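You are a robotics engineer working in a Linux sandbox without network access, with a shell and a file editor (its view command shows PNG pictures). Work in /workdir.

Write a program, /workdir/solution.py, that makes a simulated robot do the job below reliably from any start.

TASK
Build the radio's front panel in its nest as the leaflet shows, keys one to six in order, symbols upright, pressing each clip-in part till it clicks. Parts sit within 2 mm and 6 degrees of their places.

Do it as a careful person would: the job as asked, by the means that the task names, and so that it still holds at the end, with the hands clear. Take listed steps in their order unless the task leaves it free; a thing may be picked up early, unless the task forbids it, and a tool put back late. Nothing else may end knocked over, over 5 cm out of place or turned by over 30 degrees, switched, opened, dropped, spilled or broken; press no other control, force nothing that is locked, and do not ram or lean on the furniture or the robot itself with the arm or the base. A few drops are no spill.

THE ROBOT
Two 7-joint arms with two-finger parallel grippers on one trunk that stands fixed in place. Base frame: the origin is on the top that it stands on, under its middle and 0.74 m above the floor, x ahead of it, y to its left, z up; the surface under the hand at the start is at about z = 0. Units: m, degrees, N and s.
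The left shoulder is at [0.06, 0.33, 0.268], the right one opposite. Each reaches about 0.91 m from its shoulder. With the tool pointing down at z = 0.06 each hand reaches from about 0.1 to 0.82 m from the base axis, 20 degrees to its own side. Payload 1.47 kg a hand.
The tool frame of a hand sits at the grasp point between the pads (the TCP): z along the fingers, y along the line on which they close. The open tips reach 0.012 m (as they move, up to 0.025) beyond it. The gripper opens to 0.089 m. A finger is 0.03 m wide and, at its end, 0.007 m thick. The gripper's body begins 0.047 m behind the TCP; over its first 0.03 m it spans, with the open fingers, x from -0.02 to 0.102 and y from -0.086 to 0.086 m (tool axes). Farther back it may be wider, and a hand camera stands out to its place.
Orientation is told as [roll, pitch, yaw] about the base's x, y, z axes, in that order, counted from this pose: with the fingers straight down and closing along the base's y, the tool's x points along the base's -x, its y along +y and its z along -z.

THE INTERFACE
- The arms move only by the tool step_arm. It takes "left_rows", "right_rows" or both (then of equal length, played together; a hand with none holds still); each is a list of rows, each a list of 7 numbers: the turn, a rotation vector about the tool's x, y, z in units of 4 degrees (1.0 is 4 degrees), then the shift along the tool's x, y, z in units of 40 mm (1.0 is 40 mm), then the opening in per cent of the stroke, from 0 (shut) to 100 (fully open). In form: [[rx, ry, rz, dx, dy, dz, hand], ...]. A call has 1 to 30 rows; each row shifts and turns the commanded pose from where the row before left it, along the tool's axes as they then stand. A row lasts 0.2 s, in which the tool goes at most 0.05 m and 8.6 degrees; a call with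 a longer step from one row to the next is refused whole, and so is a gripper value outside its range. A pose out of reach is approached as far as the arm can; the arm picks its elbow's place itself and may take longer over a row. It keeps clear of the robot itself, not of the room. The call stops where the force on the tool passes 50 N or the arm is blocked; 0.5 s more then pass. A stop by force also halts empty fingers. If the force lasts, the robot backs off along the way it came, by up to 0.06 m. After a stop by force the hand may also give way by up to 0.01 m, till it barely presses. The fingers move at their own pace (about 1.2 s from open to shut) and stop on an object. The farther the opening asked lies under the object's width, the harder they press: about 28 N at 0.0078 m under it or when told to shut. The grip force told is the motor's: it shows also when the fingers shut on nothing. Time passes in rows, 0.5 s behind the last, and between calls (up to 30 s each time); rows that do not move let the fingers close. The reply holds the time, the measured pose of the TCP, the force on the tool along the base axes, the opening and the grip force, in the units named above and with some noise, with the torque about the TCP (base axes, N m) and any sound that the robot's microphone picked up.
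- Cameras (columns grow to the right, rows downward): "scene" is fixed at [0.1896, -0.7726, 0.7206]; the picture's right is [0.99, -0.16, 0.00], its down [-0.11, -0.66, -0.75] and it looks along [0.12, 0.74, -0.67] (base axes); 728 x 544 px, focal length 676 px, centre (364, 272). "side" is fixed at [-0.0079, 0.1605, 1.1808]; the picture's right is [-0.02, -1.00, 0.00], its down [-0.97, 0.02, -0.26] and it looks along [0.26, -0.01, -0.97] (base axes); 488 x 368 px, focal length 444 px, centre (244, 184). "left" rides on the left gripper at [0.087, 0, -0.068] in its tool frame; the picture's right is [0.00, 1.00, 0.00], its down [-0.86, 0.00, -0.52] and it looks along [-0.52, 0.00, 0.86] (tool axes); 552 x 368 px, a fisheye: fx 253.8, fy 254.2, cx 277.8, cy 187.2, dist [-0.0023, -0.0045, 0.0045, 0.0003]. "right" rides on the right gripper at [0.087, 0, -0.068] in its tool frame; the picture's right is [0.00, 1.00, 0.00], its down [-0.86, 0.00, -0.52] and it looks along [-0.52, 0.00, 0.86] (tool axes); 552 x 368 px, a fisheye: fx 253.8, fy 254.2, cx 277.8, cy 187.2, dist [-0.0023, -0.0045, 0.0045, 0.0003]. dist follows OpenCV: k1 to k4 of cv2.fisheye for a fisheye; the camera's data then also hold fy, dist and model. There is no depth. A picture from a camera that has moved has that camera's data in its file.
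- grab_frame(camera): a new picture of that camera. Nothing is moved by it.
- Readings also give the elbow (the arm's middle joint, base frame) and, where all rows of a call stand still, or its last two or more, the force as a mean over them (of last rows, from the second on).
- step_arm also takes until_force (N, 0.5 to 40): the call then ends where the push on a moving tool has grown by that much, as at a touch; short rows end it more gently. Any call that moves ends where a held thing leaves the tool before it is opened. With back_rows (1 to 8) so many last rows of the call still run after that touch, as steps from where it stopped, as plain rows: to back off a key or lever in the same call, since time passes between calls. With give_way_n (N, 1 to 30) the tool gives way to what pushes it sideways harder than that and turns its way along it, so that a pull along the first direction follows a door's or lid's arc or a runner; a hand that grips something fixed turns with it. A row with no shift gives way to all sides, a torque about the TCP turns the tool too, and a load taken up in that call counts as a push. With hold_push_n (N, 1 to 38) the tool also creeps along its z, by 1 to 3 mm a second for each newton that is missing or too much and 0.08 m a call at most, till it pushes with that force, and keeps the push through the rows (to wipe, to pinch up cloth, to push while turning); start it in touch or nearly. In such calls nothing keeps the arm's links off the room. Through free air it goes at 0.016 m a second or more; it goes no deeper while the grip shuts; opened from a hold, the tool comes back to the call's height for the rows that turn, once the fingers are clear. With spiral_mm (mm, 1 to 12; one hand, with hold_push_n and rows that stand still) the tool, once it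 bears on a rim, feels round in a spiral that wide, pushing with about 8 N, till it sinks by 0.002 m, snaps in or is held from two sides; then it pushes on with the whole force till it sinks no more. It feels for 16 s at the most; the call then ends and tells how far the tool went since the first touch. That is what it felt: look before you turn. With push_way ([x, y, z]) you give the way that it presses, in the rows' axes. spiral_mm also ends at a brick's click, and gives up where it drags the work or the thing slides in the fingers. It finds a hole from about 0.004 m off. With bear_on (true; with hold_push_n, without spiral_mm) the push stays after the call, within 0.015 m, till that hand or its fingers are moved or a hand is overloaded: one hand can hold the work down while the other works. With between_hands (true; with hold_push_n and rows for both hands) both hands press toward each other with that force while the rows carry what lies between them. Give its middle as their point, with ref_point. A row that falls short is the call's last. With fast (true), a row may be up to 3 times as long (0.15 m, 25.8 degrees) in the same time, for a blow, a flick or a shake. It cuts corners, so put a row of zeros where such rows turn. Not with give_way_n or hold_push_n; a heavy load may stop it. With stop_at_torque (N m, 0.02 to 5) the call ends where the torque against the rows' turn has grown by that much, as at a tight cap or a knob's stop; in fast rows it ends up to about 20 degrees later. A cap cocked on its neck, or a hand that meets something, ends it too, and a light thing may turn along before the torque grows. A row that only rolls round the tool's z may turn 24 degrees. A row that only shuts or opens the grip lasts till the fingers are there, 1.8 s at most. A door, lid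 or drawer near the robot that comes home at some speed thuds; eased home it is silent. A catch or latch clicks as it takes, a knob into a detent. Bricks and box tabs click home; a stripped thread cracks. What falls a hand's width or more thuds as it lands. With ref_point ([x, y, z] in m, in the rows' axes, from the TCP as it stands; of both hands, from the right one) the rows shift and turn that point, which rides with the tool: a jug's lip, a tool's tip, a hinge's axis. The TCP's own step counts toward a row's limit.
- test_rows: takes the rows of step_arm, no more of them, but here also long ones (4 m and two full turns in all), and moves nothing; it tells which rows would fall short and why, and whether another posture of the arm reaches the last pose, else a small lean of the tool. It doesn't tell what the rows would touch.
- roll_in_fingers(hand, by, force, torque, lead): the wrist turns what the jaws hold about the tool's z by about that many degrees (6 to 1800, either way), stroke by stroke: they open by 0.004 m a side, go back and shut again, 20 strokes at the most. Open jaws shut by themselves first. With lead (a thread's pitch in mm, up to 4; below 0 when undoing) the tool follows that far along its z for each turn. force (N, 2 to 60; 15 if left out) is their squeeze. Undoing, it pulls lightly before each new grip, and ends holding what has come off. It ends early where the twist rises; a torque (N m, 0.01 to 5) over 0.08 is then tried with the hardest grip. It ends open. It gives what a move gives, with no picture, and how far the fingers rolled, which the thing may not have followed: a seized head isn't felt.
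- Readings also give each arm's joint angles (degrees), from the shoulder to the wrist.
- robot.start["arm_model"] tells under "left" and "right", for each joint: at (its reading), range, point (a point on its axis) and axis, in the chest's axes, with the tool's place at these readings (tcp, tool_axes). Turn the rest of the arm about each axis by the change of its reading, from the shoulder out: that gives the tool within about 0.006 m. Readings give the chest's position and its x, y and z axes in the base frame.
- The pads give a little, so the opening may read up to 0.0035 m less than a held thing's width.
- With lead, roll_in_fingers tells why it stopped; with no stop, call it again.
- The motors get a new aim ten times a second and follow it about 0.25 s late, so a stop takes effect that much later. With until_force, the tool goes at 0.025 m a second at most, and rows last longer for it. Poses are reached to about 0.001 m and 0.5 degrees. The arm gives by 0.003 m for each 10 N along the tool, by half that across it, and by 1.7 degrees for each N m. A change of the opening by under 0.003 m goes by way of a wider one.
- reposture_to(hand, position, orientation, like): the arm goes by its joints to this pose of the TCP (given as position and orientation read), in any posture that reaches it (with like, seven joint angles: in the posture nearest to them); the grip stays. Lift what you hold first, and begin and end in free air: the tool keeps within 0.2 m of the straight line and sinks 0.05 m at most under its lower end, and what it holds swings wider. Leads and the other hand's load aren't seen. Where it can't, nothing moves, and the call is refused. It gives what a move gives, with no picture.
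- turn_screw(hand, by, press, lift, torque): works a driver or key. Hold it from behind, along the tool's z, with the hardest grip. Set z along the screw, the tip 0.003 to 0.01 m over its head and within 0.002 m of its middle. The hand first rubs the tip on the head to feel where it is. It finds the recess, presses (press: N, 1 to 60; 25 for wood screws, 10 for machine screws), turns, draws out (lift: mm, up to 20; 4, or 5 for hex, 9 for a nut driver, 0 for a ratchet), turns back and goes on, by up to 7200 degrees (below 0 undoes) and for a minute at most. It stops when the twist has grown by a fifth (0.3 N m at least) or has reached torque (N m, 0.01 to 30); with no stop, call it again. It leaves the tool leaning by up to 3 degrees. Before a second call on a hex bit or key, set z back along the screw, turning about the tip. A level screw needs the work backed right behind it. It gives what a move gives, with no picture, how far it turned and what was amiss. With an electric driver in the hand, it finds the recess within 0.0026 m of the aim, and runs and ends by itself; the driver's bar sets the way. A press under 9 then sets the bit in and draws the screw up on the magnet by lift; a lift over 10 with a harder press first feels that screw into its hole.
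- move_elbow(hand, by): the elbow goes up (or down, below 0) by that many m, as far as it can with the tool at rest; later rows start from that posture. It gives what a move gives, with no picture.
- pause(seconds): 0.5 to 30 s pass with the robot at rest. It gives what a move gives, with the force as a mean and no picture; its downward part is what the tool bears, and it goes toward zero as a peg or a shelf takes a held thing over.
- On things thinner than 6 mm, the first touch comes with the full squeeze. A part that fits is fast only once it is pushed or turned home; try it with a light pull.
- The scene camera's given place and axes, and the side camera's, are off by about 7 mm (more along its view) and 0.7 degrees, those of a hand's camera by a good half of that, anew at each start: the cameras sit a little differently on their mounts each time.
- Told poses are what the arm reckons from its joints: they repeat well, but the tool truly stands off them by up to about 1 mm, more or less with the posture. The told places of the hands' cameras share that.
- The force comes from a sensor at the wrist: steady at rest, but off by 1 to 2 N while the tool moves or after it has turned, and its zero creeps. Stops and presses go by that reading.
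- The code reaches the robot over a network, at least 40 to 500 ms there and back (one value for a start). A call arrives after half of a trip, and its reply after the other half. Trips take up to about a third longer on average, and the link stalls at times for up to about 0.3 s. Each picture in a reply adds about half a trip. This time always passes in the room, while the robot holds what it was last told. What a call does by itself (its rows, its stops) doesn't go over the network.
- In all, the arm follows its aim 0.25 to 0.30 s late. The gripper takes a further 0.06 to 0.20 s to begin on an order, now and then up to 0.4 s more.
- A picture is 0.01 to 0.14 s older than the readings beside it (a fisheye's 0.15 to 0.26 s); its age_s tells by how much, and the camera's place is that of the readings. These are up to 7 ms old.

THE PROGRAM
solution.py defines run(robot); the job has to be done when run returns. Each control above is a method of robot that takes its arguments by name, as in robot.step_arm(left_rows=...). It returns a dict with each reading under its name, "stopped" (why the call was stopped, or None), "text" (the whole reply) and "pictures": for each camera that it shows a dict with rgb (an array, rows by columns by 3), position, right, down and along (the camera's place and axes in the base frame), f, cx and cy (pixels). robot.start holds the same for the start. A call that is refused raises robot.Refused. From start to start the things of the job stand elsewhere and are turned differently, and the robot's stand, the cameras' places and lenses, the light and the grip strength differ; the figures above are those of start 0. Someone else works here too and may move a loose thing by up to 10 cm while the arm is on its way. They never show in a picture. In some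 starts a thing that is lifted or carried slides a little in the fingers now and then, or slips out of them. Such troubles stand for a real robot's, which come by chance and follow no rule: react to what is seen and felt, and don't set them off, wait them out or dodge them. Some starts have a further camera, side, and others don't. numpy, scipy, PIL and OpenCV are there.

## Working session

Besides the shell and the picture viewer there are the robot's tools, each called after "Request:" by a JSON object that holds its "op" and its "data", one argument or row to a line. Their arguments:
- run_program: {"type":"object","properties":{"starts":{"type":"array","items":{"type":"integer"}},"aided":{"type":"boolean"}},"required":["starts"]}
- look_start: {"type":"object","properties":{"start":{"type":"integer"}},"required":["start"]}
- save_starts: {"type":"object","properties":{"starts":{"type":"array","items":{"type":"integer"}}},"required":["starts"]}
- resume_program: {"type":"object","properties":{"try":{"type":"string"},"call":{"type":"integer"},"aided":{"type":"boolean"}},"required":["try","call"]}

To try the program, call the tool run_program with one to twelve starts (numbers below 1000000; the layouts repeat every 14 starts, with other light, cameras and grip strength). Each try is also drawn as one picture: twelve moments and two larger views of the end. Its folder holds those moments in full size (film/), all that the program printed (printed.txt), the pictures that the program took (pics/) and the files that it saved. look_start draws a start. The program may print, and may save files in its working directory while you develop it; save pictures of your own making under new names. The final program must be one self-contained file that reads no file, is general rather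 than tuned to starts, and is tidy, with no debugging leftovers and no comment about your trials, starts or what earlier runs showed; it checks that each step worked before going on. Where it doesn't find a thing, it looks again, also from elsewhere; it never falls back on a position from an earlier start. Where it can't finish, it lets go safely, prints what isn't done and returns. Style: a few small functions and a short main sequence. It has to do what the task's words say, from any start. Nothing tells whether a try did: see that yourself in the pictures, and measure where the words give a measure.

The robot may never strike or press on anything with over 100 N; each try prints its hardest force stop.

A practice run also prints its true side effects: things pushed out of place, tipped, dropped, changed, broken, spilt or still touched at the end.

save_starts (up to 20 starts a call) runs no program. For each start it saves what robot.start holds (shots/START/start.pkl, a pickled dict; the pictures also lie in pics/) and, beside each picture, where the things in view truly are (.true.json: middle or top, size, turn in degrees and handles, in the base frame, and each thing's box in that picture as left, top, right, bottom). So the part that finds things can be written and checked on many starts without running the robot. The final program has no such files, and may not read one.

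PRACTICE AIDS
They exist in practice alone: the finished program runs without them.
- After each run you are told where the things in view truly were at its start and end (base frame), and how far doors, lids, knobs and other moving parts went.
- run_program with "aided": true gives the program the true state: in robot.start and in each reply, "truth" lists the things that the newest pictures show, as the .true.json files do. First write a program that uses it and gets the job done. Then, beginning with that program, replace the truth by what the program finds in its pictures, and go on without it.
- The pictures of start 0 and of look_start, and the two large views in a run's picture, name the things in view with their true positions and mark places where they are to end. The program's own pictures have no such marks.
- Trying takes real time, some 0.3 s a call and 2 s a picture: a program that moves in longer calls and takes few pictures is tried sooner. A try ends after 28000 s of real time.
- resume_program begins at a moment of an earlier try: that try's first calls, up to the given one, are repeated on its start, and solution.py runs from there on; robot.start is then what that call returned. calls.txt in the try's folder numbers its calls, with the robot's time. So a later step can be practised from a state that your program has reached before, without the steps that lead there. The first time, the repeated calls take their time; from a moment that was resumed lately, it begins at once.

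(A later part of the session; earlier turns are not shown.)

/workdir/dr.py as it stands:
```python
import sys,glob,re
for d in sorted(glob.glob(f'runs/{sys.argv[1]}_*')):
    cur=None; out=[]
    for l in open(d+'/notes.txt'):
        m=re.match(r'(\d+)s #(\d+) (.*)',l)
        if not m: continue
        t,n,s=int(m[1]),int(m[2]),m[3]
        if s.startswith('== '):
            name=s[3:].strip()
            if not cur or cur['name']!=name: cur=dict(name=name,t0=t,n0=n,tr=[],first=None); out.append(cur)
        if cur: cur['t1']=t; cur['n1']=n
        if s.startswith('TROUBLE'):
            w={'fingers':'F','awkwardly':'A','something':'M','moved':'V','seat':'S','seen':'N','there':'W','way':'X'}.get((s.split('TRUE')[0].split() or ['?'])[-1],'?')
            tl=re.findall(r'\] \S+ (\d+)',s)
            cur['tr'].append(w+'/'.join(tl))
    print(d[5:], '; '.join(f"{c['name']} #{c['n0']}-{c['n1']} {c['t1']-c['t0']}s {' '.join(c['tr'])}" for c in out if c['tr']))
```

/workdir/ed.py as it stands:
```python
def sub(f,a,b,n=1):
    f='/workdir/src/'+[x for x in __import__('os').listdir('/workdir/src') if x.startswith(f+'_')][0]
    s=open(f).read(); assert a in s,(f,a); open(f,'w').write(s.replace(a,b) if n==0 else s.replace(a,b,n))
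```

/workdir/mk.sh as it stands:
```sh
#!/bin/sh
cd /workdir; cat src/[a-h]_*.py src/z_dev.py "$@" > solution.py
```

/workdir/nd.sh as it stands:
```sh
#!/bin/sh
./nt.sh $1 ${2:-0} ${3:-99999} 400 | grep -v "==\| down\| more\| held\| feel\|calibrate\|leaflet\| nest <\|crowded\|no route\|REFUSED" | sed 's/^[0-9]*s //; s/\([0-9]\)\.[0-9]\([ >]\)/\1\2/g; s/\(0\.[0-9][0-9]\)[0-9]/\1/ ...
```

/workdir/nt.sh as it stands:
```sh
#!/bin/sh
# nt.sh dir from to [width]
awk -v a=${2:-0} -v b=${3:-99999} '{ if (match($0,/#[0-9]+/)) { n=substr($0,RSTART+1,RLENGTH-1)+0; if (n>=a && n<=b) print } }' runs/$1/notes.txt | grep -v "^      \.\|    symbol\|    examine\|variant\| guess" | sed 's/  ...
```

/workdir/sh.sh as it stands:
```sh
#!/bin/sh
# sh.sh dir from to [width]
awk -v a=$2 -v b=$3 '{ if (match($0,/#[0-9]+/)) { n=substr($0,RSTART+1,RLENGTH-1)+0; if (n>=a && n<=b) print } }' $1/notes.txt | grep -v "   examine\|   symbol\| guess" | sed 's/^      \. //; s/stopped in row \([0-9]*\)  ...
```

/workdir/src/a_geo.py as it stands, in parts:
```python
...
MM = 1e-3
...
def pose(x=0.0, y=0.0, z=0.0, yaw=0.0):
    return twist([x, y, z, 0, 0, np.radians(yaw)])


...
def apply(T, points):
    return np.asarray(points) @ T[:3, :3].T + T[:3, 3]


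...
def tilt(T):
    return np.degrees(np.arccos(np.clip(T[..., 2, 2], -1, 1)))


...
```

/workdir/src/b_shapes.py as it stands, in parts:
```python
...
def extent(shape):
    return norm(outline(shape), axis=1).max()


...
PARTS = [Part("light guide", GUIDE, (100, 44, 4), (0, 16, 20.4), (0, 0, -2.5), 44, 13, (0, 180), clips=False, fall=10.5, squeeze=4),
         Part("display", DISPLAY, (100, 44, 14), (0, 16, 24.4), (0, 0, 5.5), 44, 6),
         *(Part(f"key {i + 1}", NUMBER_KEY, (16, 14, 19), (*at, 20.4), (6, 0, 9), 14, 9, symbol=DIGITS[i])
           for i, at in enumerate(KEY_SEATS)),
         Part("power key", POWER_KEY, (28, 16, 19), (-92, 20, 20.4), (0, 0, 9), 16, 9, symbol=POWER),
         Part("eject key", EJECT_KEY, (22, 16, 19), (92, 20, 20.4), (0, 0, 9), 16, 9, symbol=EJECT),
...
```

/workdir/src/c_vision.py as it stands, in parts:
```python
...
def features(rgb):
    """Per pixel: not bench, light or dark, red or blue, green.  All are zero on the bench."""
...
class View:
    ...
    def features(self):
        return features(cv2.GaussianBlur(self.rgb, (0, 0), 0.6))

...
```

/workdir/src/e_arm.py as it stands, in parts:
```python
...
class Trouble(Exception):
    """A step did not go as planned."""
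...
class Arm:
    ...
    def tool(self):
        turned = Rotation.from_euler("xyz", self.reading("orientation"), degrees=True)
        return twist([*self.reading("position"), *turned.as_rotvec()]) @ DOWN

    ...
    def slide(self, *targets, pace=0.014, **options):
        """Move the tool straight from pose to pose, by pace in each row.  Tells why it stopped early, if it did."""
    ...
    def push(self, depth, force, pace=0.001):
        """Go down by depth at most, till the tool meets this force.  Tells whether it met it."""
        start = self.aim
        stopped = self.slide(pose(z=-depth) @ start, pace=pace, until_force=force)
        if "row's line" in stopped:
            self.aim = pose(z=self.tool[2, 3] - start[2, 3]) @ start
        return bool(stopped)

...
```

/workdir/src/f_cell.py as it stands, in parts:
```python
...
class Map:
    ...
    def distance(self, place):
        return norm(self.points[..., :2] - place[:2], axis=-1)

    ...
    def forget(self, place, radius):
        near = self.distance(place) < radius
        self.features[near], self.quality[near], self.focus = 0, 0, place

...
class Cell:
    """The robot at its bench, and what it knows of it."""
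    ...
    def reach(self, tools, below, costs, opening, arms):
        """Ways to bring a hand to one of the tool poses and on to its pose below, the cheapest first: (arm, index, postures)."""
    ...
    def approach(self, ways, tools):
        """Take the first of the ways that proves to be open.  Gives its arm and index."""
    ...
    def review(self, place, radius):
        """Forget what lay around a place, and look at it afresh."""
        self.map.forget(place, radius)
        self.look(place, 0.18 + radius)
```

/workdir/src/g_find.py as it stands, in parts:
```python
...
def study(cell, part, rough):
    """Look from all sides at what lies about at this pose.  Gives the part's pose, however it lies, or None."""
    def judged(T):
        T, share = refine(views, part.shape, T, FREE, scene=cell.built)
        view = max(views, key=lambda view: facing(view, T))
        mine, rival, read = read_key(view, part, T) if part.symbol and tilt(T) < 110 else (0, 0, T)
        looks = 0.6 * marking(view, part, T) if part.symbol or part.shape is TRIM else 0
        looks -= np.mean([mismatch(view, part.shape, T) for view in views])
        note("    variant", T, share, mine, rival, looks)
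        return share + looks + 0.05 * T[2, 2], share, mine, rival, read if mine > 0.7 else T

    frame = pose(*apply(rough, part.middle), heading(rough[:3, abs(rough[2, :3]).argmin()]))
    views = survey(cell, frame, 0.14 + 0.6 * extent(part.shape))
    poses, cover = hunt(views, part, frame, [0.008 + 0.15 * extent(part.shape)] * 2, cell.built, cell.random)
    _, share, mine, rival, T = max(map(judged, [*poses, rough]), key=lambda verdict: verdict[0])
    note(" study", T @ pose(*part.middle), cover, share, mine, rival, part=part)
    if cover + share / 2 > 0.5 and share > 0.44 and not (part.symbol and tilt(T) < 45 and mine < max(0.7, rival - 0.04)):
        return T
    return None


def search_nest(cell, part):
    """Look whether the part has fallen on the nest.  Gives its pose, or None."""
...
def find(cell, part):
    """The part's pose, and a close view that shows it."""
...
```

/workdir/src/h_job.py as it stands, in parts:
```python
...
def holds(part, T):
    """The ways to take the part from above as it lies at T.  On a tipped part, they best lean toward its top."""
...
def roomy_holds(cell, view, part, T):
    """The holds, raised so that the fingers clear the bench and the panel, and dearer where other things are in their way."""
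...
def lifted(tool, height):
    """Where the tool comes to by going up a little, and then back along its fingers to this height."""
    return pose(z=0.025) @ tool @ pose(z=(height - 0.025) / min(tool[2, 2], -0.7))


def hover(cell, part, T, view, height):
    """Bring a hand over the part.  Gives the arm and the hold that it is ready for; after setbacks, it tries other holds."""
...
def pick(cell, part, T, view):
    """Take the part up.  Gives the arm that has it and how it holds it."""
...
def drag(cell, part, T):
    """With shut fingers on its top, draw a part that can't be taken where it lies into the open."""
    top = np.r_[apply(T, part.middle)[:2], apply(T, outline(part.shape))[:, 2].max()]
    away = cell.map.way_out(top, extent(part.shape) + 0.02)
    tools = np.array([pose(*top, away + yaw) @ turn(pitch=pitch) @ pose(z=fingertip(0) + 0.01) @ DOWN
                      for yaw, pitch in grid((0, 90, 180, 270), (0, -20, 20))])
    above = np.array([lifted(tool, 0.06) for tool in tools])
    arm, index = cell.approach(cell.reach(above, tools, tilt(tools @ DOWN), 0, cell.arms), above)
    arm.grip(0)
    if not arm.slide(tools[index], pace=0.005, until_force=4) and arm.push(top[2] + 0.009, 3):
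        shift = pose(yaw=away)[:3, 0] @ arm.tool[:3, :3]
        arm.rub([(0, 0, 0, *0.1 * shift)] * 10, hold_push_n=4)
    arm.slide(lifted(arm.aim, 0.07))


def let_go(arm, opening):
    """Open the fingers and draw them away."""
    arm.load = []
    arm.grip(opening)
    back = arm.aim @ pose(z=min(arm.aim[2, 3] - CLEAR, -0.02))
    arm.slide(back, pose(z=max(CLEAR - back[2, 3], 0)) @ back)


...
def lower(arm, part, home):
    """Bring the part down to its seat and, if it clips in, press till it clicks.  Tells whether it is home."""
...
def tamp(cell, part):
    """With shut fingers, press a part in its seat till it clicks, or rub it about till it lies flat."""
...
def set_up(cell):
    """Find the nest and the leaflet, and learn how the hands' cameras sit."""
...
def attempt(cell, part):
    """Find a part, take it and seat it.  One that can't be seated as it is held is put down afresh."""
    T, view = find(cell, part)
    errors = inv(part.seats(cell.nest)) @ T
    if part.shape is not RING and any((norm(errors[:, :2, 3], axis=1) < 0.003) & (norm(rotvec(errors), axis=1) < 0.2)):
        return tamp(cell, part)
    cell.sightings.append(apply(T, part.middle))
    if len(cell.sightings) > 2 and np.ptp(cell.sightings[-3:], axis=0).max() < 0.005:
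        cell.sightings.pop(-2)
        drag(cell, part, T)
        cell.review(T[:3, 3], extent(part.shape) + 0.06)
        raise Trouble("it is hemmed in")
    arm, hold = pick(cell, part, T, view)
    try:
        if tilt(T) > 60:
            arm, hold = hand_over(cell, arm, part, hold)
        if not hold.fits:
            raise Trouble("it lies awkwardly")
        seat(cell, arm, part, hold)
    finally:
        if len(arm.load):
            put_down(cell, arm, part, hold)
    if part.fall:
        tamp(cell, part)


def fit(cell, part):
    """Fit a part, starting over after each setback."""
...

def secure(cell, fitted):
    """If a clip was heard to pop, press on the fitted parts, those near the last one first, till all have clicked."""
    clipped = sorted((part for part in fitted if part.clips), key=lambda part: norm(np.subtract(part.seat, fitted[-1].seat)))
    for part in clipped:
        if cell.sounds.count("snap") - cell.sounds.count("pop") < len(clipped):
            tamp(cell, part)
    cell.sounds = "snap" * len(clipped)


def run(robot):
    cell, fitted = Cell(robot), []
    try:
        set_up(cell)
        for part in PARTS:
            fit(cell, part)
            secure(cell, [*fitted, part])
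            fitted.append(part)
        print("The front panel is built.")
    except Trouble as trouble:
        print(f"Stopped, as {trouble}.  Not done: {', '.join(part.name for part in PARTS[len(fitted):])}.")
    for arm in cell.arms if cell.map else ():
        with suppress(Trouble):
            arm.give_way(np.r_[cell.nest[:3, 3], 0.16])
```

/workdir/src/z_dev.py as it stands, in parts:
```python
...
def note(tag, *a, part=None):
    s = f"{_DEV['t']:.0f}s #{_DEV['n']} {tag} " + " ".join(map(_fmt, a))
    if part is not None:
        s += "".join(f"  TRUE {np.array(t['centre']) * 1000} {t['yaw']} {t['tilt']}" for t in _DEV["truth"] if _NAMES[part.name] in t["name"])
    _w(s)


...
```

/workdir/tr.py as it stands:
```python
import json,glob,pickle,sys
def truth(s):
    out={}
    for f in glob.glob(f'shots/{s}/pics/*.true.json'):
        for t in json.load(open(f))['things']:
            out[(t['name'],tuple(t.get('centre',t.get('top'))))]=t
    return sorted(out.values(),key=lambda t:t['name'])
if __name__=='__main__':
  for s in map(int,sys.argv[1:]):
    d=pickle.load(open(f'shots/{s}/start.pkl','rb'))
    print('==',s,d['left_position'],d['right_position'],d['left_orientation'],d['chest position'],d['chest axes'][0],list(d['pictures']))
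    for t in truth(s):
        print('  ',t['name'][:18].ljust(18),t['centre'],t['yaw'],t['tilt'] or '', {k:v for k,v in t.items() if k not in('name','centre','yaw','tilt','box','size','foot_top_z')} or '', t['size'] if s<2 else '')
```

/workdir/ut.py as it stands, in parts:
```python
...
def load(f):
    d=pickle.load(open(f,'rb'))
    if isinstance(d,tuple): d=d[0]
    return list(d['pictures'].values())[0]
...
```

```bash
cd /workdir && python3 - <<'E'
from ed import sub
sub('g', '''    if cover + share / 2 > 0.5 and share > 0.44 and not (part.symbol and tilt(T) < 45 and mine < max(0.7, rival - 0.04)):
        return T
    return None
''', '''    twins = [apply(seat, part.middle) for shape, seat in cell.built if shape is part.shape]
    fitted = any(norm(twin - apply(T, part.middle)) < 0.011 for twin in twins)
    other_key = part.symbol and tilt(T) < 45 and mine < max(0.7, rival - 0.04)
    return T if share > max(0.44, 1.1 - 2 * cover) and not fitted and not other_key else None
''')
sub('h', '''    cell.sightings.append(apply(T, part.middle))
    if len(cell.sightings) > 2 and np.ptp(cell.sightings[-3:], axis=0).max() < 0.005:
        cell.sightings.pop(-2)
        drag(cell, part, T)
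        cell.review(T[:3, 3], extent(part.shape) + 0.06)
''', '''    cell.sightings.append(apply(T, part.middle))
    if len(cell.sightings) > 2 and np.ptp(cell.sightings[-3:], axis=0).max() < 0.003:
        cell.sightings.clear()
        drag(cell, part, T)
''')
sub('h', '''    arm.slide(lifted(arm.aim, 0.07))
''', '''    arm.slide(lifted(arm.aim, 0.07))
    cell.review(top, extent(part.shape) + 0.06)
''')
E
cat > x7.py <<'E'

# ---- dev: set parts down close beside the nest, to practise the recovery
_seat = seat
_H = dict(left=0, rng=None)
def seat(cell, arm, part, hold):
    rng = _H["rng"]
    if not _H["left"]:
        return _seat(cell, arm, part, hold)
    _H["left"] -= 1
    for _ in range(30):
        side = rng.integers(4); off = (part.size[1] / 2 + rng.uniform(-12, 3)) * MM
        at = [pose(rng.uniform(-.1, .1), .0815 + off), pose(rng.uniform(-.1, .1), -.0815 - off), pose(.137 + off, rng.uniform(-.05, .05), 0, 90), pose(-.137 - off, rng.uniform(-.05, .05), 0, 90)][side]
        at = cell.nest @ at @ pose(z=0.03, yaw=rng.normal() * 6)
        near = (cell.map.distance(at[:3, 3]) < extent(part.shape) + .01) & cell.map.uncovered & (cell.map.features[..., 0] > .5) & (cell.map.features[..., 1] < 0)
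        if near.sum() > 25: continue
        tools = np.array([at @ pose(yaw=y) @ hold.tool for y in (0, 180)])
        with suppress(NoWay):
            _, i = cell.approach(cell.reach(pose(z=.045) @ tools, tools, 0, hold.width, [arm]), pose(z=.045) @ tools); break
    else:
        return _seat(cell, arm, part, hold)
    note("DROP", side, off)
    arm.push(0.06, 3, 0.003); let_go(arm, hold.width + 0.005); cell.map.forget(at[:3, 3], .15); cell.mislaid = True
    raise Trouble("it is not in the fingers")


def dev_main(robot):
    seed = int(abs(robot.start["left_position"][0] * 1e4 + robot.start["right_position"][1] * 1e7 + robot.start["pictures"]["left"]["rgb"].sum()))
    rng = _H["rng"] = np.random.default_rng(seed)
    cell = Cell(robot); set_up(cell); fitted = []
    for part in PARTS[:3]:
        _H["left"] = 1
        try:
            fit(cell, part); secure(cell, [*fitted, part]); fitted.append(part)
        except Trouble as t:
            print(t); break


_attempt = attempt
def attempt(cell, part):
    if cell.setbacks > 7: raise Trouble("skip fingers")
    return _attempt(cell, part)
_print = print
def print(*a):
    if not str(a[0]).endswith(("fingers", "awkwardly")): _print(*a)
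E
cat > x8.py <<'E'
def dev_main(robot):
    cell = Cell(robot); set_up(cell)
    T, v = find(cell, PARTS[1]); drag(cell, PARTS[1], T); cell.setbacks = 2; print(search_nest(cell, PARTS[2])); print(study(cell, PARTS[1], T))
E
timeout 570 python3 mock.py 0 /workdir/x8.py 2>&1 | tail -8; ./mk.sh x7.py; sed -i "s/'way':'X'/'way':'X','in':'H'/" dr.py
```

```text
None
[[ 0.38 -0.93  0.    0.41]
 [ 0.93  0.38  0.    0.14]
 [-0.   -0.    1.    0.  ]
 [ 0.    0.    0.    1.  ]]
dev: robot time 88.7 real 68 cpu 63 MB 379
```

Request:
{"op": "run_program", "data": {
  "starts": [224,225,228,232],
  "aided": true
}}

```text
start 224: the program ran to its end; ended at 1224 s after 573 calls; force stops 0; side effects: none; picture: runs/029_start224/film.png
truly, at the start (base frame, m): white light guide middle [0.39, -0.192, 0.012], turned -108.0 degrees; silver knob ring middle [0.168, 0.331, 0.004], turned -47.0 degrees; silver knob ring middle [0.135, 0.424, 0.004], turned -3.0 degrees; display middle [0.408, 0.137, 0.007], turned 68.0 degrees; number one key middle [0.149, -0.005, 0.01], turned -47.0 degrees; number two key middle [0.434, 0.045, 0.01], turned -74.0 degrees; number three key middle [0.205, -0.154, 0.01], turned -109.0 degrees; number four key middle [0.2, 0.01, 0.01], turned -120.0 degrees; number five key middle [0.291, -0.115, 0.01], turned -72.0 degrees; number six key middle [0.244, -0.078, 0.01], turned -91.0 degrees; red power key middle [0.175, -0.052, 0.01], turned -65.0 degrees; blue eject key middle [0.174, -0.232, 0.01], turned 47.0 degrees; black bezel middle [0.398, 0.531, 0.009], turned 180.0 degrees; silver slot trim middle [0.361, 0.382, 0.006], turned 56.0 degrees; black fascia knob middle [0.156, 0.078, 0.01], turned 6.0 degrees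; black fascia knob middle [0.4, -0.369, 0.01], turned -71.0 degrees
truly, at the end (base frame, m): white light guide middle [0.303, 0.17, 0.022], turned 90.0 degrees; silver knob ring middle [0.168, 0.331, 0.004], turned -47.0 degrees; silver knob ring middle [0.135, 0.424, 0.004], turned -3.0 degrees; display middle [0.058, 0.152, 0.007], turned 135.0 degrees; number one key middle [0.149, -0.005, 0.01], turned -47.0 degrees; number two key middle [0.434, 0.045, 0.01], turned -74.0 degrees; number three key middle [0.205, -0.154, 0.01], turned -109.0 degrees; number four key middle [0.2, 0.01, 0.01], turned -120.0 degrees; number five key middle [0.291, -0.115, 0.01], turned -72.0 degrees; number six key middle [0.244, -0.078, 0.01], turned -91.0 degrees; red power key middle [0.175, -0.052, 0.01], turned -65.0 degrees; blue eject key middle [0.174, -0.232, 0.01], turned 47.0 degrees; black bezel middle [0.398, 0.531, 0.009], turned 180.0 degrees; silver slot trim middle [0.361, 0.382, 0.006], turned 56.0 degrees; black fascia knob middle [0.156, 0.078, 0.01], turned 6.0 degrees; black fascia knob middle [0.4, -0.369, 0.01], turned -71.0 degrees
light guide: it is hemmed in
display: the fingers met something
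display: the fingers met something
display: it is hemmed in
display: it does not go into its seat
the display could not be fitted
dev: robot time 1224.1 real 1767 cpu 353 MB 421

start 225: the program ran to its end; ended at 1171 s after 583 calls; force stops 0; side effects: none; picture: runs/029_start225/film.png
truly, at the start (base frame, m): white light guide middle [0.616, -0.361, 0.012], turned -58.0 degrees; silver knob ring middle [-0.065, -0.116, 0.004], turned 173.0 degrees; silver knob ring middle [0.085, -0.146, 0.004], turned 110.0 degrees; display middle [0.709, -0.264, 0.007], turned 179.0 degrees; number one key middle [0.389, -0.352, 0.01], turned -96.0 degrees; number two key middle [0.426, -0.12, 0.01], turned -76.0 degrees; number three key middle [0.537, -0.275, 0.01], turned -133.0 degrees; number four key middle [0.353, -0.388, 0.01], turned -72.0 degrees; number five key middle [0.42, -0.291, 0.01], turned 37.0 degrees; number six key middle [0.547, -0.23, 0.01], turned -40.0 degrees; red power key middle [0.347, -0.455, 0.01], turned -30.0 degrees; blue eject key middle [0.511, -0.491, 0.01], turned -45.0 degrees; black bezel middle [0.188, 0.206, 0.009], turned 20.0 degrees; silver slot trim middle [0.171, -0.307, 0.006], turned -54.0 degrees; black fascia knob middle [0.479, -0.537, 0.01], turned 165.0 degrees; black fascia knob middle [0.269, -0.392, 0.01], turned -12.0 degrees
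truly, at the end (base frame, m): white light guide middle [0.306, -0.161, 0.022], turned 135.0 degrees; silver knob ring middle [-0.065, -0.116, 0.004], turned 173.0 degrees; silver knob ring middle [0.085, -0.146, 0.004], turned 110.0 degrees; display middle [0.306, -0.16, 0.031], turned -45.0 degrees; number one key middle [0.223, -0.165, 0.03], turned -46.0 degrees; number two key middle [0.426, -0.12, 0.01], turned -76.0 degrees; number three key middle [0.537, -0.275, 0.01], turned -133.0 degrees; number four key middle [0.353, -0.388, 0.01], turned -72.0 degrees; number five key middle [0.42, -0.291, 0.01], turned 37.0 degrees; number six key middle [0.547, -0.23, 0.01], turned -40.0 degrees; red power key middle [0.347, -0.455, 0.01], turned -30.0 degrees; blue eject key middle [0.511, -0.491, 0.01], turned -45.0 degrees; black bezel middle [0.188, 0.206, 0.009], turned 20.0 degrees; silver slot trim middle [0.171, -0.307, 0.006], turned -54.0 degrees; black fascia knob middle [0.479, -0.537, 0.01], turned 165.0 degrees; black fascia knob middle [0.269, -0.392, 0.01], turned -12.0 degrees
light guide: it is hemmed in
display: the fingers met something
display: the fingers met something
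display: the fingers met something
display: the fingers met something
display: it is hemmed in
dev: robot time 1170.7 real 1648 cpu 302 MB 426

start 228: the program ran to its end; ended at 898 s after 479 calls; force stops 0; side effects: none; picture: runs/029_start228/film.png
truly, at the start (base frame, m): white light guide middle [0.39, -0.199, 0.012], turned -87.0 degrees; silver knob ring middle [0.137, 0.212, 0.004], turned -174.0 degrees; silver knob ring middle [0.426, 0.321, 0.004], turned -35.0 degrees; display middle [0.098, -0.128, 0.007], turned -136.0 degrees; number one key middle [0.179, -0.006, 0.01], turned -161.0 degrees; number two key middle [0.214, -0.003, 0.01], turned -111.0 degrees; number three key middle [0.354, -0.079, 0.01], turned -111.0 degrees; number four key middle [0.142, -0.014, 0.01], turned -58.0 degrees; number five key middle [0.219, -0.143, 0.01], turned -69.0 degrees; number six key middle [0.288, -0.026, 0.01], turned -75.0 degrees; red power key middle [0.204, -0.216, 0.01], turned -108.0 degrees; blue eject key middle [0.306, -0.227, 0.01], turned -99.0 degrees; black bezel middle [0.548, 0.467, 0.009], turned 13.0 degrees; silver slot trim middle [0.284, 0.441, 0.006], turned -168.0 degrees; black fascia knob middle [0.374, -0.029, 0.01], turned 151.0 degrees; black fascia knob middle [0.466, -0.271, 0.01], turned -47.0 degrees
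truly, at the end (base frame, m): white light guide middle [0.303, 0.17, 0.022], turned -90.0 degrees; silver knob ring middle [0.136, 0.212, 0.004], turned -175.0 degrees; silver knob ring middle [0.426, 0.321, 0.004], turned -35.0 degrees; display middle [0.303, 0.17, 0.031], turned -90.0 degrees; number one key middle [0.241, 0.225, 0.03], turned -90.0 degrees; number two key middle [0.214, -0.003, 0.01], turned -111.0 degrees; number three key middle [0.354, -0.079, 0.01], turned -111.0 degrees; number four key middle [0.142, -0.014, 0.01], turned -58.0 degrees; number five key middle [0.219, -0.143, 0.01], turned -69.0 degrees; number six key middle [0.286, -0.062, 0.01], turned -90.0 degrees; red power key middle [0.204, -0.216, 0.01], turned -108.0 degrees; blue eject key middle [0.306, -0.227, 0.01], turned -99.0 degrees; black bezel middle [0.548, 0.467, 0.009], turned 13.0 degrees; silver slot trim middle [0.284, 0.441, 0.006], turned -168.0 degrees; black fascia knob middle [0.374, -0.029, 0.01], turned 151.0 degrees; black fascia knob middle [0.466, -0.271, 0.01], turned -47.0 degrees
light guide: it is hemmed in
key 1: the fingers met something
dev: robot time 897.5 real 1298 cpu 208 MB 406

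start 232: the program ran to its end; ended at 1167 s after 541 calls; force stops 0; side effects: none; picture: runs/029_start232/film.png
truly, at the start (base frame, m): white light guide middle [0.637, -0.375, 0.012], turned -57.0 degrees; silver knob ring middle [-0.173, 0.023, 0.004], turned 67.0 degrees; silver knob ring middle [0.026, -0.097, 0.004], turned 27.0 degrees; display middle [0.239, -0.369, 0.007], turned 30.0 degrees; number one key middle [0.327, -0.376, 0.01], turned -15.0 degrees; number two key middle [0.488, -0.231, 0.01], turned -47.0 degrees; number three key middle [0.416, -0.372, 0.01], turned -51.0 degrees; number four key middle [0.442, -0.294, 0.01], turned -7.0 degrees; number five key middle [0.465, -0.261, 0.01], turned -126.0 degrees; number six key middle [0.523, -0.35, 0.01], turned -69.0 degrees; red power key middle [0.602, -0.435, 0.01], turned -115.0 degrees; blue eject key middle [0.544, -0.312, 0.01], turned 140.0 degrees; black bezel middle [0.154, 0.129, 0.009], turned -37.0 degrees; silver slot trim middle [0.368, -0.084, 0.006], turned -25.0 degrees; black fascia knob middle [0.343, -0.518, 0.01], turned -27.0 degrees; black fascia knob middle [0.402, -0.451, 0.01], turned 173.0 degrees
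truly, at the end (base frame, m): white light guide middle [0.306, -0.161, 0.022], turned -45.0 degrees; silver knob ring middle [-0.173, 0.023, 0.004], turned 67.0 degrees; silver knob ring middle [0.026, -0.097, 0.004], turned 27.0 degrees; display middle [0.306, -0.16, 0.031], turned -45.0 degrees; number one key middle [0.223, -0.165, 0.03], turned -45.0 degrees; number two key middle [0.488, -0.231, 0.01], turned -47.0 degrees; number three key middle [0.416, -0.372, 0.01], turned -51.0 degrees; number four key middle [0.442, -0.294, 0.01], turned -7.0 degrees; number five key middle [0.465, -0.261, 0.01], turned -126.0 degrees; number six key middle [0.523, -0.35, 0.01], turned -69.0 degrees; red power key middle [0.602, -0.435, 0.01], turned -115.0 degrees; blue eject key middle [0.544, -0.312, 0.01], turned 140.0 degrees; black bezel middle [0.154, 0.129, 0.009], turned -37.0 degrees; silver slot trim middle [0.368, -0.084, 0.006], turned -25.0 degrees; black fascia knob middle [0.343, -0.518, 0.01], turned -27.0 degrees; black fascia knob middle [0.402, -0.451, 0.01], turned 173.0 degrees
light guide: it is hemmed in
dev: robot time 1166.8 real 1648 cpu 321 MB 414
```

```bash
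cd /workdir; python3 dr.py 029; ./nd.sh 029_start224 250 573 130 | grep -v "close\|skip"
```

```text
029_start224 light guide #35-239 391s F0 F0 F0 H0; display #239-573 772s F15 F15 M15 M15 H0 A0 S0 A0 F0 F0 F0 F0
029_start225 light guide #34-274 484s F0 F0 F0 H0; display #274-490 451s F0 M0 M0 M0 M0 H0; key 1 #490-583 173s F90 A0
029_start228 light guide #35-293 480s F0 F0 F0 H0 F0; display #293-356 122s F4; key 1 #356-479 238s F0 M0 A0
029_start232 light guide #34-317 592s F0 F0 F0 H0; display #317-449 324s F0 A0; key 1 #449-541 185s F0 A0
#252 DROP 0 0.02
#255 !! it is not in the fingers T[391 195 13] 96 15
#267 nest search <369 189 32|5 33 11> 0.38 T[391 195 13] 96 15
#280 study <386 194 14|-14 1 -84> 0.65 0.49 0 0 T[391 195 13] 96 15
#287 hover <386 195 14|-14 1 -84> 0.46 right <-0 -0 50 | 0 0 0> 135.046 True T[391 195 13] 96 15
#292 !! it is not in the fingers T[391 195 13] 96 15
#306 nest search <372 197 31|-108 13 87> 0.41 T[391 195 13] 96 15
#318 study <390 195 13|13 -1 95> 0.73 0.71 0 0 T[391 195 13] 96 15
#325 hover <390 195 13|13 -1 96> 0.64 right <0 0 36 | 0 -15 180> 34.830 True T[391 195 13] 96 15
#328 !! the fingers met something T[391 195 13] 96 15
#340 nest search <372 196 32|107 -14 -93> 0.43 T[391 195 13] 96 15
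#352 study <390 195 13|14 -1 96> 0.69 0.66 0 0 T[391 195 13] 96 15
#359 hover <390 195 13|14 -1 95> 0.66 right <0 0 36 | 0 -15 180> 34.871 True T[391 195 13] 96 15
#362 !! the fingers met something T[391 195 13] 96 15
#374 nest search <372 194 29|-67 -11 -93> 0.43 T[391 195 13] 96 15
#386 study <390 195 13|14 -1 96> 0.70 0.71 0 0 T[391 195 13] 96 15
#399 !! it is hemmed in T[408 196 7] 94 0
#415 nest search <372 196 39|-1 -31 -173> 0.16 T[408 196 7] 94 0
#427 study <374 196 40|-2 -29 -173> 0.39 0.25 0 0 T[408 196 7] 94 0
#427 nest search <371 190 55|-177 -31 179> 0.21 T[408 196 7] 94 0
#439 study <386 194 37|-1 -37 -175> 0.37 0.26 0 0 T[408 196 7] 94 0
#439 nest search <298 171 32|0 -0 -90> -0.01 T[408 196 7] 94 0
#471 study <407 197 6|0 -0 94> 0.52 0.44 0 0 T[408 196 7] 94 0
#475 hover <408 195 6|0 -0 93> 0.59 left <-25 0 33 | 0 -30 180> 44.429 False T[408 196 7] 94 0
#487 !! it lies awkwardly T[381 -64 7] 90 0
#502 study <380 -63 6|0 -0 90> 0.54 0.47 0 0 T[381 -64 7] 90 0
#506 hover <380 -63 6|0 -0 90> 0.76 left <0 0 32 | -0 -15 -0> 10.71 True T[381 -64 7] 90 0
#518 spiral [-0.03 -1 -2.19] T[303 170 31] -90 0
#530 !! it does not go into its seat T[240 404 7] -135 0
#542 nest search <297 166 31|-178 0 -91> -0.00 T[240 404 7] -135 0
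#542 nest search <296 167 44|179 0 89> -0.03 T[240 404 7] -135 0
#542 nest search <289 168 58|179 0 89> -0.03 T[240 404 7] -135 0
#557 study <240 403 6|0 -0 -135> 0.63 0.56 0 0 T[240 404 7] -135 0
#561 hover <240 404 6|0 -0 -135> 0.83 left <-30 -0 32 | 0 15 180> 34.022 False T[240 404 7] -135 0
#573 !! it lies awkwardly T[ 58 152 7] 135 0
```

```bash
cd /workdir && ./sh.sh runs/029_start224 507 524 170 | grep -v "variant\|paus" | sed 's/  */ /g'; python3 - <<'E'
import pickle
L=pickle.load(open('runs/029_start228/log.pkl','rb'))['log']; last=None
for n,a,k,r in L:
    for t in r.get('truth') or []:
        if 'six' in t['name'] and t['centre']!=last: last=t['centre']; print(n,a,last,r.get('left_position'),r.get('right_position'))
E
./nd.sh 029_start224 60 239 130 | grep -v "close\|skip"
```

```text
#507 1073.6 step l [381.2 -64.4 55.5] [0.1, -15.4, 90.1] F[0.2, -0.1, 0.2] g53.9/0.1 
#508 1076.1 step l [381.4 -63.8 30.7] [0.1, -15.3, 90.1] F[-0.1, -0.1, 0.0] g53.9/0.1 
#509 1077.4 step l [381.1 -63.7 30.5] [0.1, -15.3, 90.1] F[-0.1, 0.2, 0.2] g44.1/17.6 
#510 1079.3 step l [380.6 -77. 104. ] [0.1, -15.3, 90.0] F[0.4, 0.3, -0.7] g44.1/17.6 
#511 1082.9 repo l [303.3 169.3 103.1] [0.1, -15.3, -90.4] F[0.0, 0.1, -0.7] g44.1/17.6 
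#512 1085.2 step l [303.1 169.4 66.1] [0.0, -15.2, -90.0] F[-0.1, -0.1, -0.1] g44.1/18.0 
#513 1086.2 step l [303.3 169.1 62.5] [0.1, -15.2, -90.0] F[-0.2, 0.0, -0.7] g44.1/18.3 
#514 1088.4 step l [303.1 169.7 56.6] [0.0, -15.2, -90.0] F[-0.4, 1.0, -0.3] g44.1/17.6 UF8 i 
1088s #514 down [0.07 0.2 0.91] TRUE [303. 169. 33.] -90.0 1
#515 1090.5 step l [303.2 169.8 55.9] [0.0, -15.2, -89.9] F[-1.0, 0.7, 1.4] g44.1/18.6 UF7 i 
1090s #515 more <0.2 0.2 -0.3 | 0.0 -0.1 -0.3> 15 
#516 1093.0 step l [303.3 169.4 54.2] [0.0, -15.1, -89.9] F[-1.2, 0.6, 2.8] g44.1/18.3 UF9 i 
1093s #516 more <0.3 0.3 1.5 | 0.0 0.0 -0.3> 21 
#517 1095.5 step l [303.3 169.5 54. ] [0.0, -15.1, -89.9] F[-1.5, 0.5, 3.0] g44.1/18.0 UF9 i 
1096s #517 more <0.4 0.3 1.6 | 0.0 0.0 -0.3> 28 
#518 1102.3 step l [303. 168.2 53.5] [-0.1, -13.7, -90.4] F[-0.4, 0.5, 1.1] g44.1/18.7 stopped in row 10 (left hand): it sank and bears again, or is held from two sides
1102s #518 spiral [-0.03 -1.3 -2.19] TRUE [303. 170. 31.] -90.0 0
#519 1104.2 step l [302.9 168.2 53.5] [-0.1, -13.7, -90.4] F[-0.4, 0.3, 1.1] g44.1/17.9 UF6 i 
1104s #519 more <-0.7 -0.1 2.5 | 0.3 1.4 0.2> 15 
#520 1106.4 step l [303. 168.2 53.5] [0.0, -13.7, -90.4] F[0.3, 0.6, 1.4] g44.1/18.1 UF8 i 
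1106s #520 more <-0.7 -0.0 2.5 | 0.2 1.4 0.2> 21 
#521 1109.1 step l [303.1 168.2 54. ] [-0.1, -13.7, -90.3] F[-0.7, 0.5, 3.2] g44.1/17.8 UF10 
1109s #521 more <-0.8 0.1 2.0 | 0.2 1.4 0.1> 28 
#522 1110.6 step l [303.2 168.5 102.6] [-0.1, -13.8, -90.4] F[0.1, -0.3, -0.9] g44.1/18.2 
#523 1113.8 repo l [238.5 403.2 103.7] [0.1, -15.3, -135.1] F[0.1, 0.0, -0.4] g44.1/18.3 
#524 1115.3 step l [238.6 403.4 56.8] [0.0, -15.3, -135.0] F[0.1, -0.2, -0.4] g44.1/17.8 
1 pause [0.288, -0.026, 0.01] [0.3645, 0.1429, 0.3492] [0.4061, -0.2224, 0.2793]
176 step_arm [0.286, -0.059, 0.01] [-0.3725, 0.5811, 0.2497] [0.2906, -0.0292, 0.0282]
177 step_arm [0.286, -0.06, 0.01] [-0.3725, 0.5811, 0.2497] [0.2897, -0.031, 0.0968]
231 step_arm [0.286, -0.062, 0.01] [0.2618, -0.0306, 0.0238] [0.5594, -0.3288, 0.3801]
#62 DROP 2 0.01
#65 !! it is not in the fingers T[278 9 2] -1 0
#78 nest search <282 29 25|-158 -21 42> 0.48 T[278 9 2] -1 0
#91 study <277 9 1|-0 0 -1> 0.82 0.77 0 0 T[278 9 2] -1 0
#99 hover <277 9 1|-0 0 -0> 0.97 left <-30 -0 50 | 0 0 180> 151.273 True T[278 9 2] -1 0
#104 !! it is not in the fingers T[278 9 2] -1 0
#116 nest search <283 29 24|-23 19 -142> 0.50 T[278 9 2] -1 0
#128 study <278 9 0|-0 -0 179> 0.82 0.84 0 0 T[278 9 2] -1 0
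#135 hover <278 10 0|-0 -0 179> 0.92 left <30 -0 50 | 0 0 180> 151.847 True T[278 9 2] -1 0
#140 !! it is not in the fingers T[278 9 2] -1 0
#152 nest search <282 29 24|21 -19 36> 0.49 T[278 9 2] -1 0
#166 study <277 9 1|-0 0 179> 0.84 0.87 0 0 T[278 9 2] -1 0
#178 !! it is hemmed in T[279 -29 2] 0 0
#192 nest search <309 29 49|-149 -38 45> 0.15 T[279 -29 2] 0 0
#205 study <313 5 22|-15 13 -111> -0.08 0.17 0 0 T[279 -29 2] 0 0
#205 nest search <342 34 124|-48 -81 12> 0.00 T[279 -29 2] 0 0
#205 nest search <355 41 218|91 -89 84> 0.00 T[279 -29 2] 0 0
#220 study <279 -28 1|0 0 -0> 0.91 0.59 0 0 T[279 -29 2] 0 0
#224 hover <279 -28 1|0 0 -0> 0.96 left <30 0 24 | 0 0 -0> 27.842 True T[279 -29 2] 0 0
#239 done T[303 170 22] 90 0
```

```bash
cd /workdir && python3 - <<'E'
import pickle
L=pickle.load(open('runs/029_start224/log.pkl','rb'))['log']; last=None
for n,a,k,r in L:
    if 512<=n<=522: print(n,[ (t['centre'],t['yaw'],t['tilt']) for t in r.get('truth') or [] if 'disp' in t['name'] or 'guide' in t['name']], r.get('left_moment'), r.get('heard'))
    if n in(517,518): print(r['stopped'])
print([t for t in r['truth'] if 'disp' in t['name']])
E
grep -h -A3 " spiral" runs/0[012]*/notes.txt | grep -v "^--" | sed 's/stopped in row \([0-9]*\) ([a-z]* hand): the force on the tool changed by as much as was asked; the commanded pose now[ l]*/UF\1 /; s/  */ /g' | cut -c1-130 | head -30; sed -n 518,524p runs/029_start224/calls.txt
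```

```text
512 [([0.303, 0.17, 0.022], 90.0, 0), ([0.303, 0.169, 0.042], -90.0, 0)] [0.03, -0.01, 0.01] None
513 [([0.303, 0.17, 0.022], 90.0, 0), ([0.304, 0.168, 0.039], -90.0, 0)] [-0.01, -0.03, 0.02] None
514 [([0.303, 0.17, 0.022], 90.0, 0), ([0.303, 0.169, 0.033], -90.0, 1)] [0.04, -0.02, 0.0] None
515 [([0.303, 0.17, 0.022], 90.0, 0), ([0.303, 0.169, 0.032], -90.0, 1)] [0.03, 0.08, 0.02] None
516 [([0.303, 0.17, 0.022], 90.0, 0), ([0.303, 0.169, 0.032], -90.0, 1)] [0.08, 0.07, 0.05] None
517 [([0.303, 0.17, 0.022], 90.0, 0), ([0.303, 0.17, 0.032], -90.0, 1)] [0.11, 0.05, 0.05] None
stopped in row 9 (left hand): the force on the tool changed by as much as was asked; the commanded pose now lies on the row's line, as far along as the tool got
518 [([0.303, 0.17, 0.022], 90.0, 0), ([0.303, 0.17, 0.031], -90.0, 0)] [0.04, -0.03, 0.04] None
stopped in row 10 (left hand): it sank and bears again, or is held from two sides; the commanded pose is now the measured one
519 [([0.303, 0.17, 0.022], 90.0, 0), ([0.303, 0.17, 0.031], -90.0, 0)] [0.02, 0.0, 0.01] None
520 [([0.303, 0.17, 0.022], 90.0, 0), ([0.303, 0.17, 0.031], -90.0, 0)] [0.05, 0.04, 0.01] None
521 [([0.303, 0.17, 0.022], 90.0, 0), ([0.303, 0.17, 0.032], -90.0, 0)] [0.1, 0.04, 0.04] None
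522 [([0.303, 0.17, 0.022], 90.0, 0), ([0.303, 0.17, 0.08], -90.0, 0)] [0.04, 0.02, -0.02] None
[{'name': 'display', 'centre': [0.058, 0.152, 0.007], 'size': [0.1, 0.044, 0.014], 'yaw': 135.0, 'tilt': 0, 'foot_top_z': [0.0, 0.014]}]
218s #106 spiral <-0.4 -0.5 0.3 | -0.2 -0.1 -0.1> TRUE [241. 225. 30.] -90.0 0
 . #107 219.2 step r [240.3 221.6 54.5] [0.4, 0.1, -89.6] F[-0.1, 0.0, 0.8] g13.9/24.8 
 . #108 220.8 step r [240.3 221.6 54.5] [0.4, 0.1, -89.6] F[-0.2, -0.2, 0.5] g18.0/0.1 
 . #109 222.4 step r [240.8 221.9 100.2] [0.4, 0.2, -89.6] F[0.2, -0.1, 0.0] g18.0/0.0 
371s #174 spiral <0.0 1.1 0.5 | 0.3 -0.1 0.2> TRUE [241. 203. 30.] -90.0 0
 . #175 372.2 step r [240.9 199.3 53.5] [-0.5, -0.1, -89.9] F[-0.2, -0.2, -0.3] g13.9/25.1 
 . #176 373.3 step r [240.8 199.3 53.4] [-0.5, -0.1, -89.9] F[-0.1, -0.2, -0.6] g18.0/0.0 
 . #177 374.8 step r [240.9 199.6 99.4] [-0.5, -0.1, -89.9] F[-0.3, 0.0, 0.0] g18.0/0.0 
414s #198 spiral <-0.2 0.2 0.6 | 0.6 0.8 -0.1> TRUE [241. 181. 30.] -90.0 0
 . #199 414.6 step r [240.7 180. 57.1] [-0.4, -14.4, -90.0] F[-0.3, 0.7, 0.1] g13.9/25.0 
 . #200 416.4 step r [240.7 180. 57.1] [-0.4, -14.4, -90.0] F[-0.2, 0.2, -0.2] g17.3/0.0 
 . #201 417.9 step r [240.7 179.7 99.8] [-0.4, -14.4, -90.0] F[-0.4, 0.3, -0.1] g17.3/0.1 
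563s #263 spiral <-0.0 0.3 0.2 | -0.0 -0.1 0.1> TRUE [241. 159. 30.] -90.0 0
 . #264 563.9 step r [240.4 156. 54.8] [0.2, 0.1, -89.5] F[-0.2, -0.3, 0.4] g13.9/25.0 
 . #265 565.0 step r [240.4 156.1 54.8] [0.2, 0.1, -89.5] F[0.0, 0.1, 0.0] g18.0/0.1 
 . #266 567.4 step r [240.4 156.9 99.9] [0.2, 0.1, -89.5] F[-0.4, 0.1, -0.4] g18.0/0.1 
606s #287 spiral <0.3 -0.5 0.3 | -0.2 0.3 -0.1> TRUE [241. 137. 30.] -90.0 0
 . #288 607.4 step r [240.4 134.2 53.6] [0.3, 0.7, -89.7] F[0.4, -0.2, 0.7] g13.9/24.9 
 . #289 608.5 step r [240.3 134.2 53.6] [0.3, 0.7, -89.6] F[0.2, 0.0, 0.5] g18.0/0.1 
 . #290 610.0 step r [240.3 133.8 100.1] [0.3, 0.8, -89.7] F[0.3, 0.3, 0.4] g18.0/0.1 
646s #311 spiral <-0.0 0.1 0.5 | 0.5 -0.1 -0.1> TRUE [241. 115. 30.] -90.0 0
 . #312 647.4 step r [240.9 112.6 53.9] [-0.5, 0.1, -89.6] F[-0.3, -0.3, -0.1] g13.9/25.3 
 . #313 648.5 step r [240.9 112.6 53.9] [-0.5, 0.1, -89.6] F[0.1, 0.2, 0.0] g18.0/0.1 
 . #314 650.1 step r [240.6 112.2 100.2] [-0.5, 0.2, -89.6] F[0.2, -0.2, -0.5] g18.0/0.1 
693s #335 spiral <-0.4 -0.5 0.4 | 0.4 0.3 0.1> TRUE [307. 262. 30.] -90.0 0
 . #336 694.2 step r [306.6 262.1 53.2] [-0.2, 0.3, 90.2] F[-0.2, 0.0, 0.7] g16.0/25.1 
 . #337 695.4 step r [306.6 262.2 53.2] [-0.2, 0.3, 90.2] F[0.1, 0.1, 0.3] g20.1/0.1 
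 . #338 696.9 step r [306. 261.7 99.6] [-0.2, 0.3, 90.2] F[0.4, -0.1, -0.2] g20.1/0.0 
742s #361 spiral <-0.3 0.5 0.3 | -0.1 -0.2 -0.1> TRUE [307. 78. 30.] -90.0 0
 . #362 742.4 step l [306.6 78. 54. ] [0.0, -0.3, 89.9] F[0.4, 0.1, -0.1] g16.0/26.2 
518 1102.3 s step_arm
519 1104.2 s step_arm
520 1106.4 s step_arm
521 1109.1 s step_arm
522 1110.6 s step_arm
523 1113.8 s reposture_to
524 1115.3 s step_arm
```

```bash
cd /workdir && python3 - <<'E'
from ed import sub
sub('g', "cover > 0.22 - 0.03 * cell.setbacks and", "cover > (0.17 if cell.setbacks < 2 else 0.12) and")
sub('h', '''    if not lower(arm, part, homes[index]):
''', '''    home = lower(arm, part, homes[index])
    if not home and arm.tool[2, 3] > homes[index][2, 3] + 0.001:
''')
sub('h', '''    let_go(arm, hold.width + 0.0036)
''', '''    let_go(arm, hold.width + 0.0036)
    if part.fall or not home:
        tamp(cell, part)
''')
sub('h', '''    if part.fall:
        tamp(cell, part)
''', '')
sub('h', "def hover(cell, part, T, view, height):", "def hover(cell, part, T, choices, height):")
sub('h', '''    choices = roomy_holds(cell, view, part, T)
    tools''', '''    tools''')
sub('h', "def pick(cell, part, T, view):", "def pick(cell, part, T, choices):")
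sub('h', '"""Take the part up.  Gives', '"""Take the part up with one of these holds.  Gives')
sub('h', "hover(cell, part, T, view, height)", "hover(cell, part, T, choices, height)")
sub('h', '''    if len(cell.sightings) > 2 and np.ptp(cell.sightings[-3:], axis=0).max() < 0.003:
        cell.sightings.clear()
''', '''    choices = roomy_holds(cell, view, part, T)
    stuck = len(cell.sightings) > 2 and np.ptp(cell.sightings[-3:], axis=0).max() < 0.004
    if cell.setbacks % 2 and (stuck or min(hold.cost for hold in choices) > 100):
''')
sub('h', "pick(cell, part, T, view)", "pick(cell, part, T, choices)")
sub('h', '''    for part in clipped:
        if cell.sounds.count("snap") - cell.sounds.count("pop") < len(clipped):
            tamp(cell, part)
''', '''    for part in [*clipped, None]:
        if cell.sounds.count("snap") - cell.sounds.count("pop") >= len(clipped):
            break
        if part is None:
            print(f"{fitted[-1].name}: a click is missing, though every part has been pressed home")
        else:
            tamp(cell, part)
''')
E
./nd.sh 029_start225 285 470 130 | grep -v "close\|skip\|nest s"; ./sh.sh runs/029_start225 320 330 150 | grep "step"
```

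```text
#289 DROP 0 0.02
#292 !! it is not in the fingers T[358 -86 7] 136 0
#318 study <357 -87 6|0 0 135> 0.69 0.48 0 0 T[358 -86 7] 136 0
#325 hover <358 -86 6|0 0 135> 0.85 right <-0 0 35 | 0 0 180> 43.067 True T[358 -86 7] 136 0
#328 !! the fingers met something T[358 -86 7] 136 0
#354 study <356 -85 11|12 -0 136> 0.56 0.49 0 0 T[358 -86 7] 136 0
#361 hover <357 -87 11|12 -0 136> 0.61 left <0 0 35 | -0 0 0> 33.664 True T[358 -86 7] 136 0
#364 !! the fingers met something T[358 -86 7] 136 0
#390 study <358 -88 8|5 0 135> 0.63 0.43 0 0 T[358 -86 7] 136 0
#406 study <358 -86 6|0 -0 135> 0.56 0.49 0 0 T[358 -86 7] 136 0
#410 hover <358 -87 6|0 -0 135> 0.84 right <30 0 35 | -0 0 -0> 56.580 False T[358 -86 7] 136 0
#413 !! the fingers met something T[358 -86 7] 136 0
#428 study <358 -86 6|-0 -0 135> 0.54 0.48 0 0 T[358 -86 7] 136 0
#432 hover <358 -86 6|-0 -0 135> 0.95 right <-30 -0 35 | 0 0 180> 57.816 False T[358 -86 7] 136 0
#435 !! the fingers met something T[358 -86 7] 136 0
#451 study <358 -86 6|-0 -0 135> 0.54 0.47 0 0 T[358 -86 7] 136 0
#460 !! it is hemmed in T[377 -64 7] 135 0
#323 641.7 step r [357.  -86.7 108.2] [0.0, -0.6, -44.7] F[0.2, 0.2, 0.0] g54.0/0.1  
#326 644.6 step r [358.5 -86.4  59.4] [-0.1, -0.6, -44.2] F[0.1, 0.3, 0.0] g54.0/0.1  
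#327 646.9 step r [358.4 -86.7  42.1] [-0.2, -0.6, -44.2] F[0.2, 0.3, 0.9] g54.0/0.4 UF8 
#328 648.8 step r [358.2 -86.4 108.6] [0.0, -0.6, -44.2] F[0.0, 0.0, 0.1] g54.0/0.1  
```

```bash
cd /workdir && python3 - <<'E'
from ed import sub
import re
f='/workdir/src/h_job.py'; s=open(f).read()
a=s.index("def secure"); b=s.index("def run(")
s=s[:a]+'''def secure(cell, fitted):
    """If a click is missing or a clip has popped, press on the fitted parts, those near the last one first."""
    def all_fast():
        return cell.sounds.count("snap") - cell.sounds.count("pop") >= len(clipped)

    clipped = sorted((part for part in fitted if part.clips), key=lambda part: norm(np.subtract(part.seat, fitted[-1].seat)))
    for part in clipped:
        if not all_fast():
            tamp(cell, part)
    if not all_fast():
        print(f"{fitted[-1].name}: a click is missing, though every part has been pressed home")
    cell.sounds = "snap" * len(clipped)


'''+s[b:]
open(f,'w').write(s)
sub('g', "max(0.44, 1.1", "max(0.38, 1.1")
E
./nd.sh 028_start216 636 650 150 | grep "DROP\|!!"; timeout 500 python3 mock.py 8 2>&1 | tail -4; ./mk.sh x6.py
```

```text
#641 DROP 0.74 0.18 <38 -46 107|179 29 105>
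#643 !! it is not in the fingers T[ 205 -127 38] -80 0 T[1012 -801 21] -43 90
The front panel is built.
dev: robot time 387.3 real 165 cpu 170 MB 364
```

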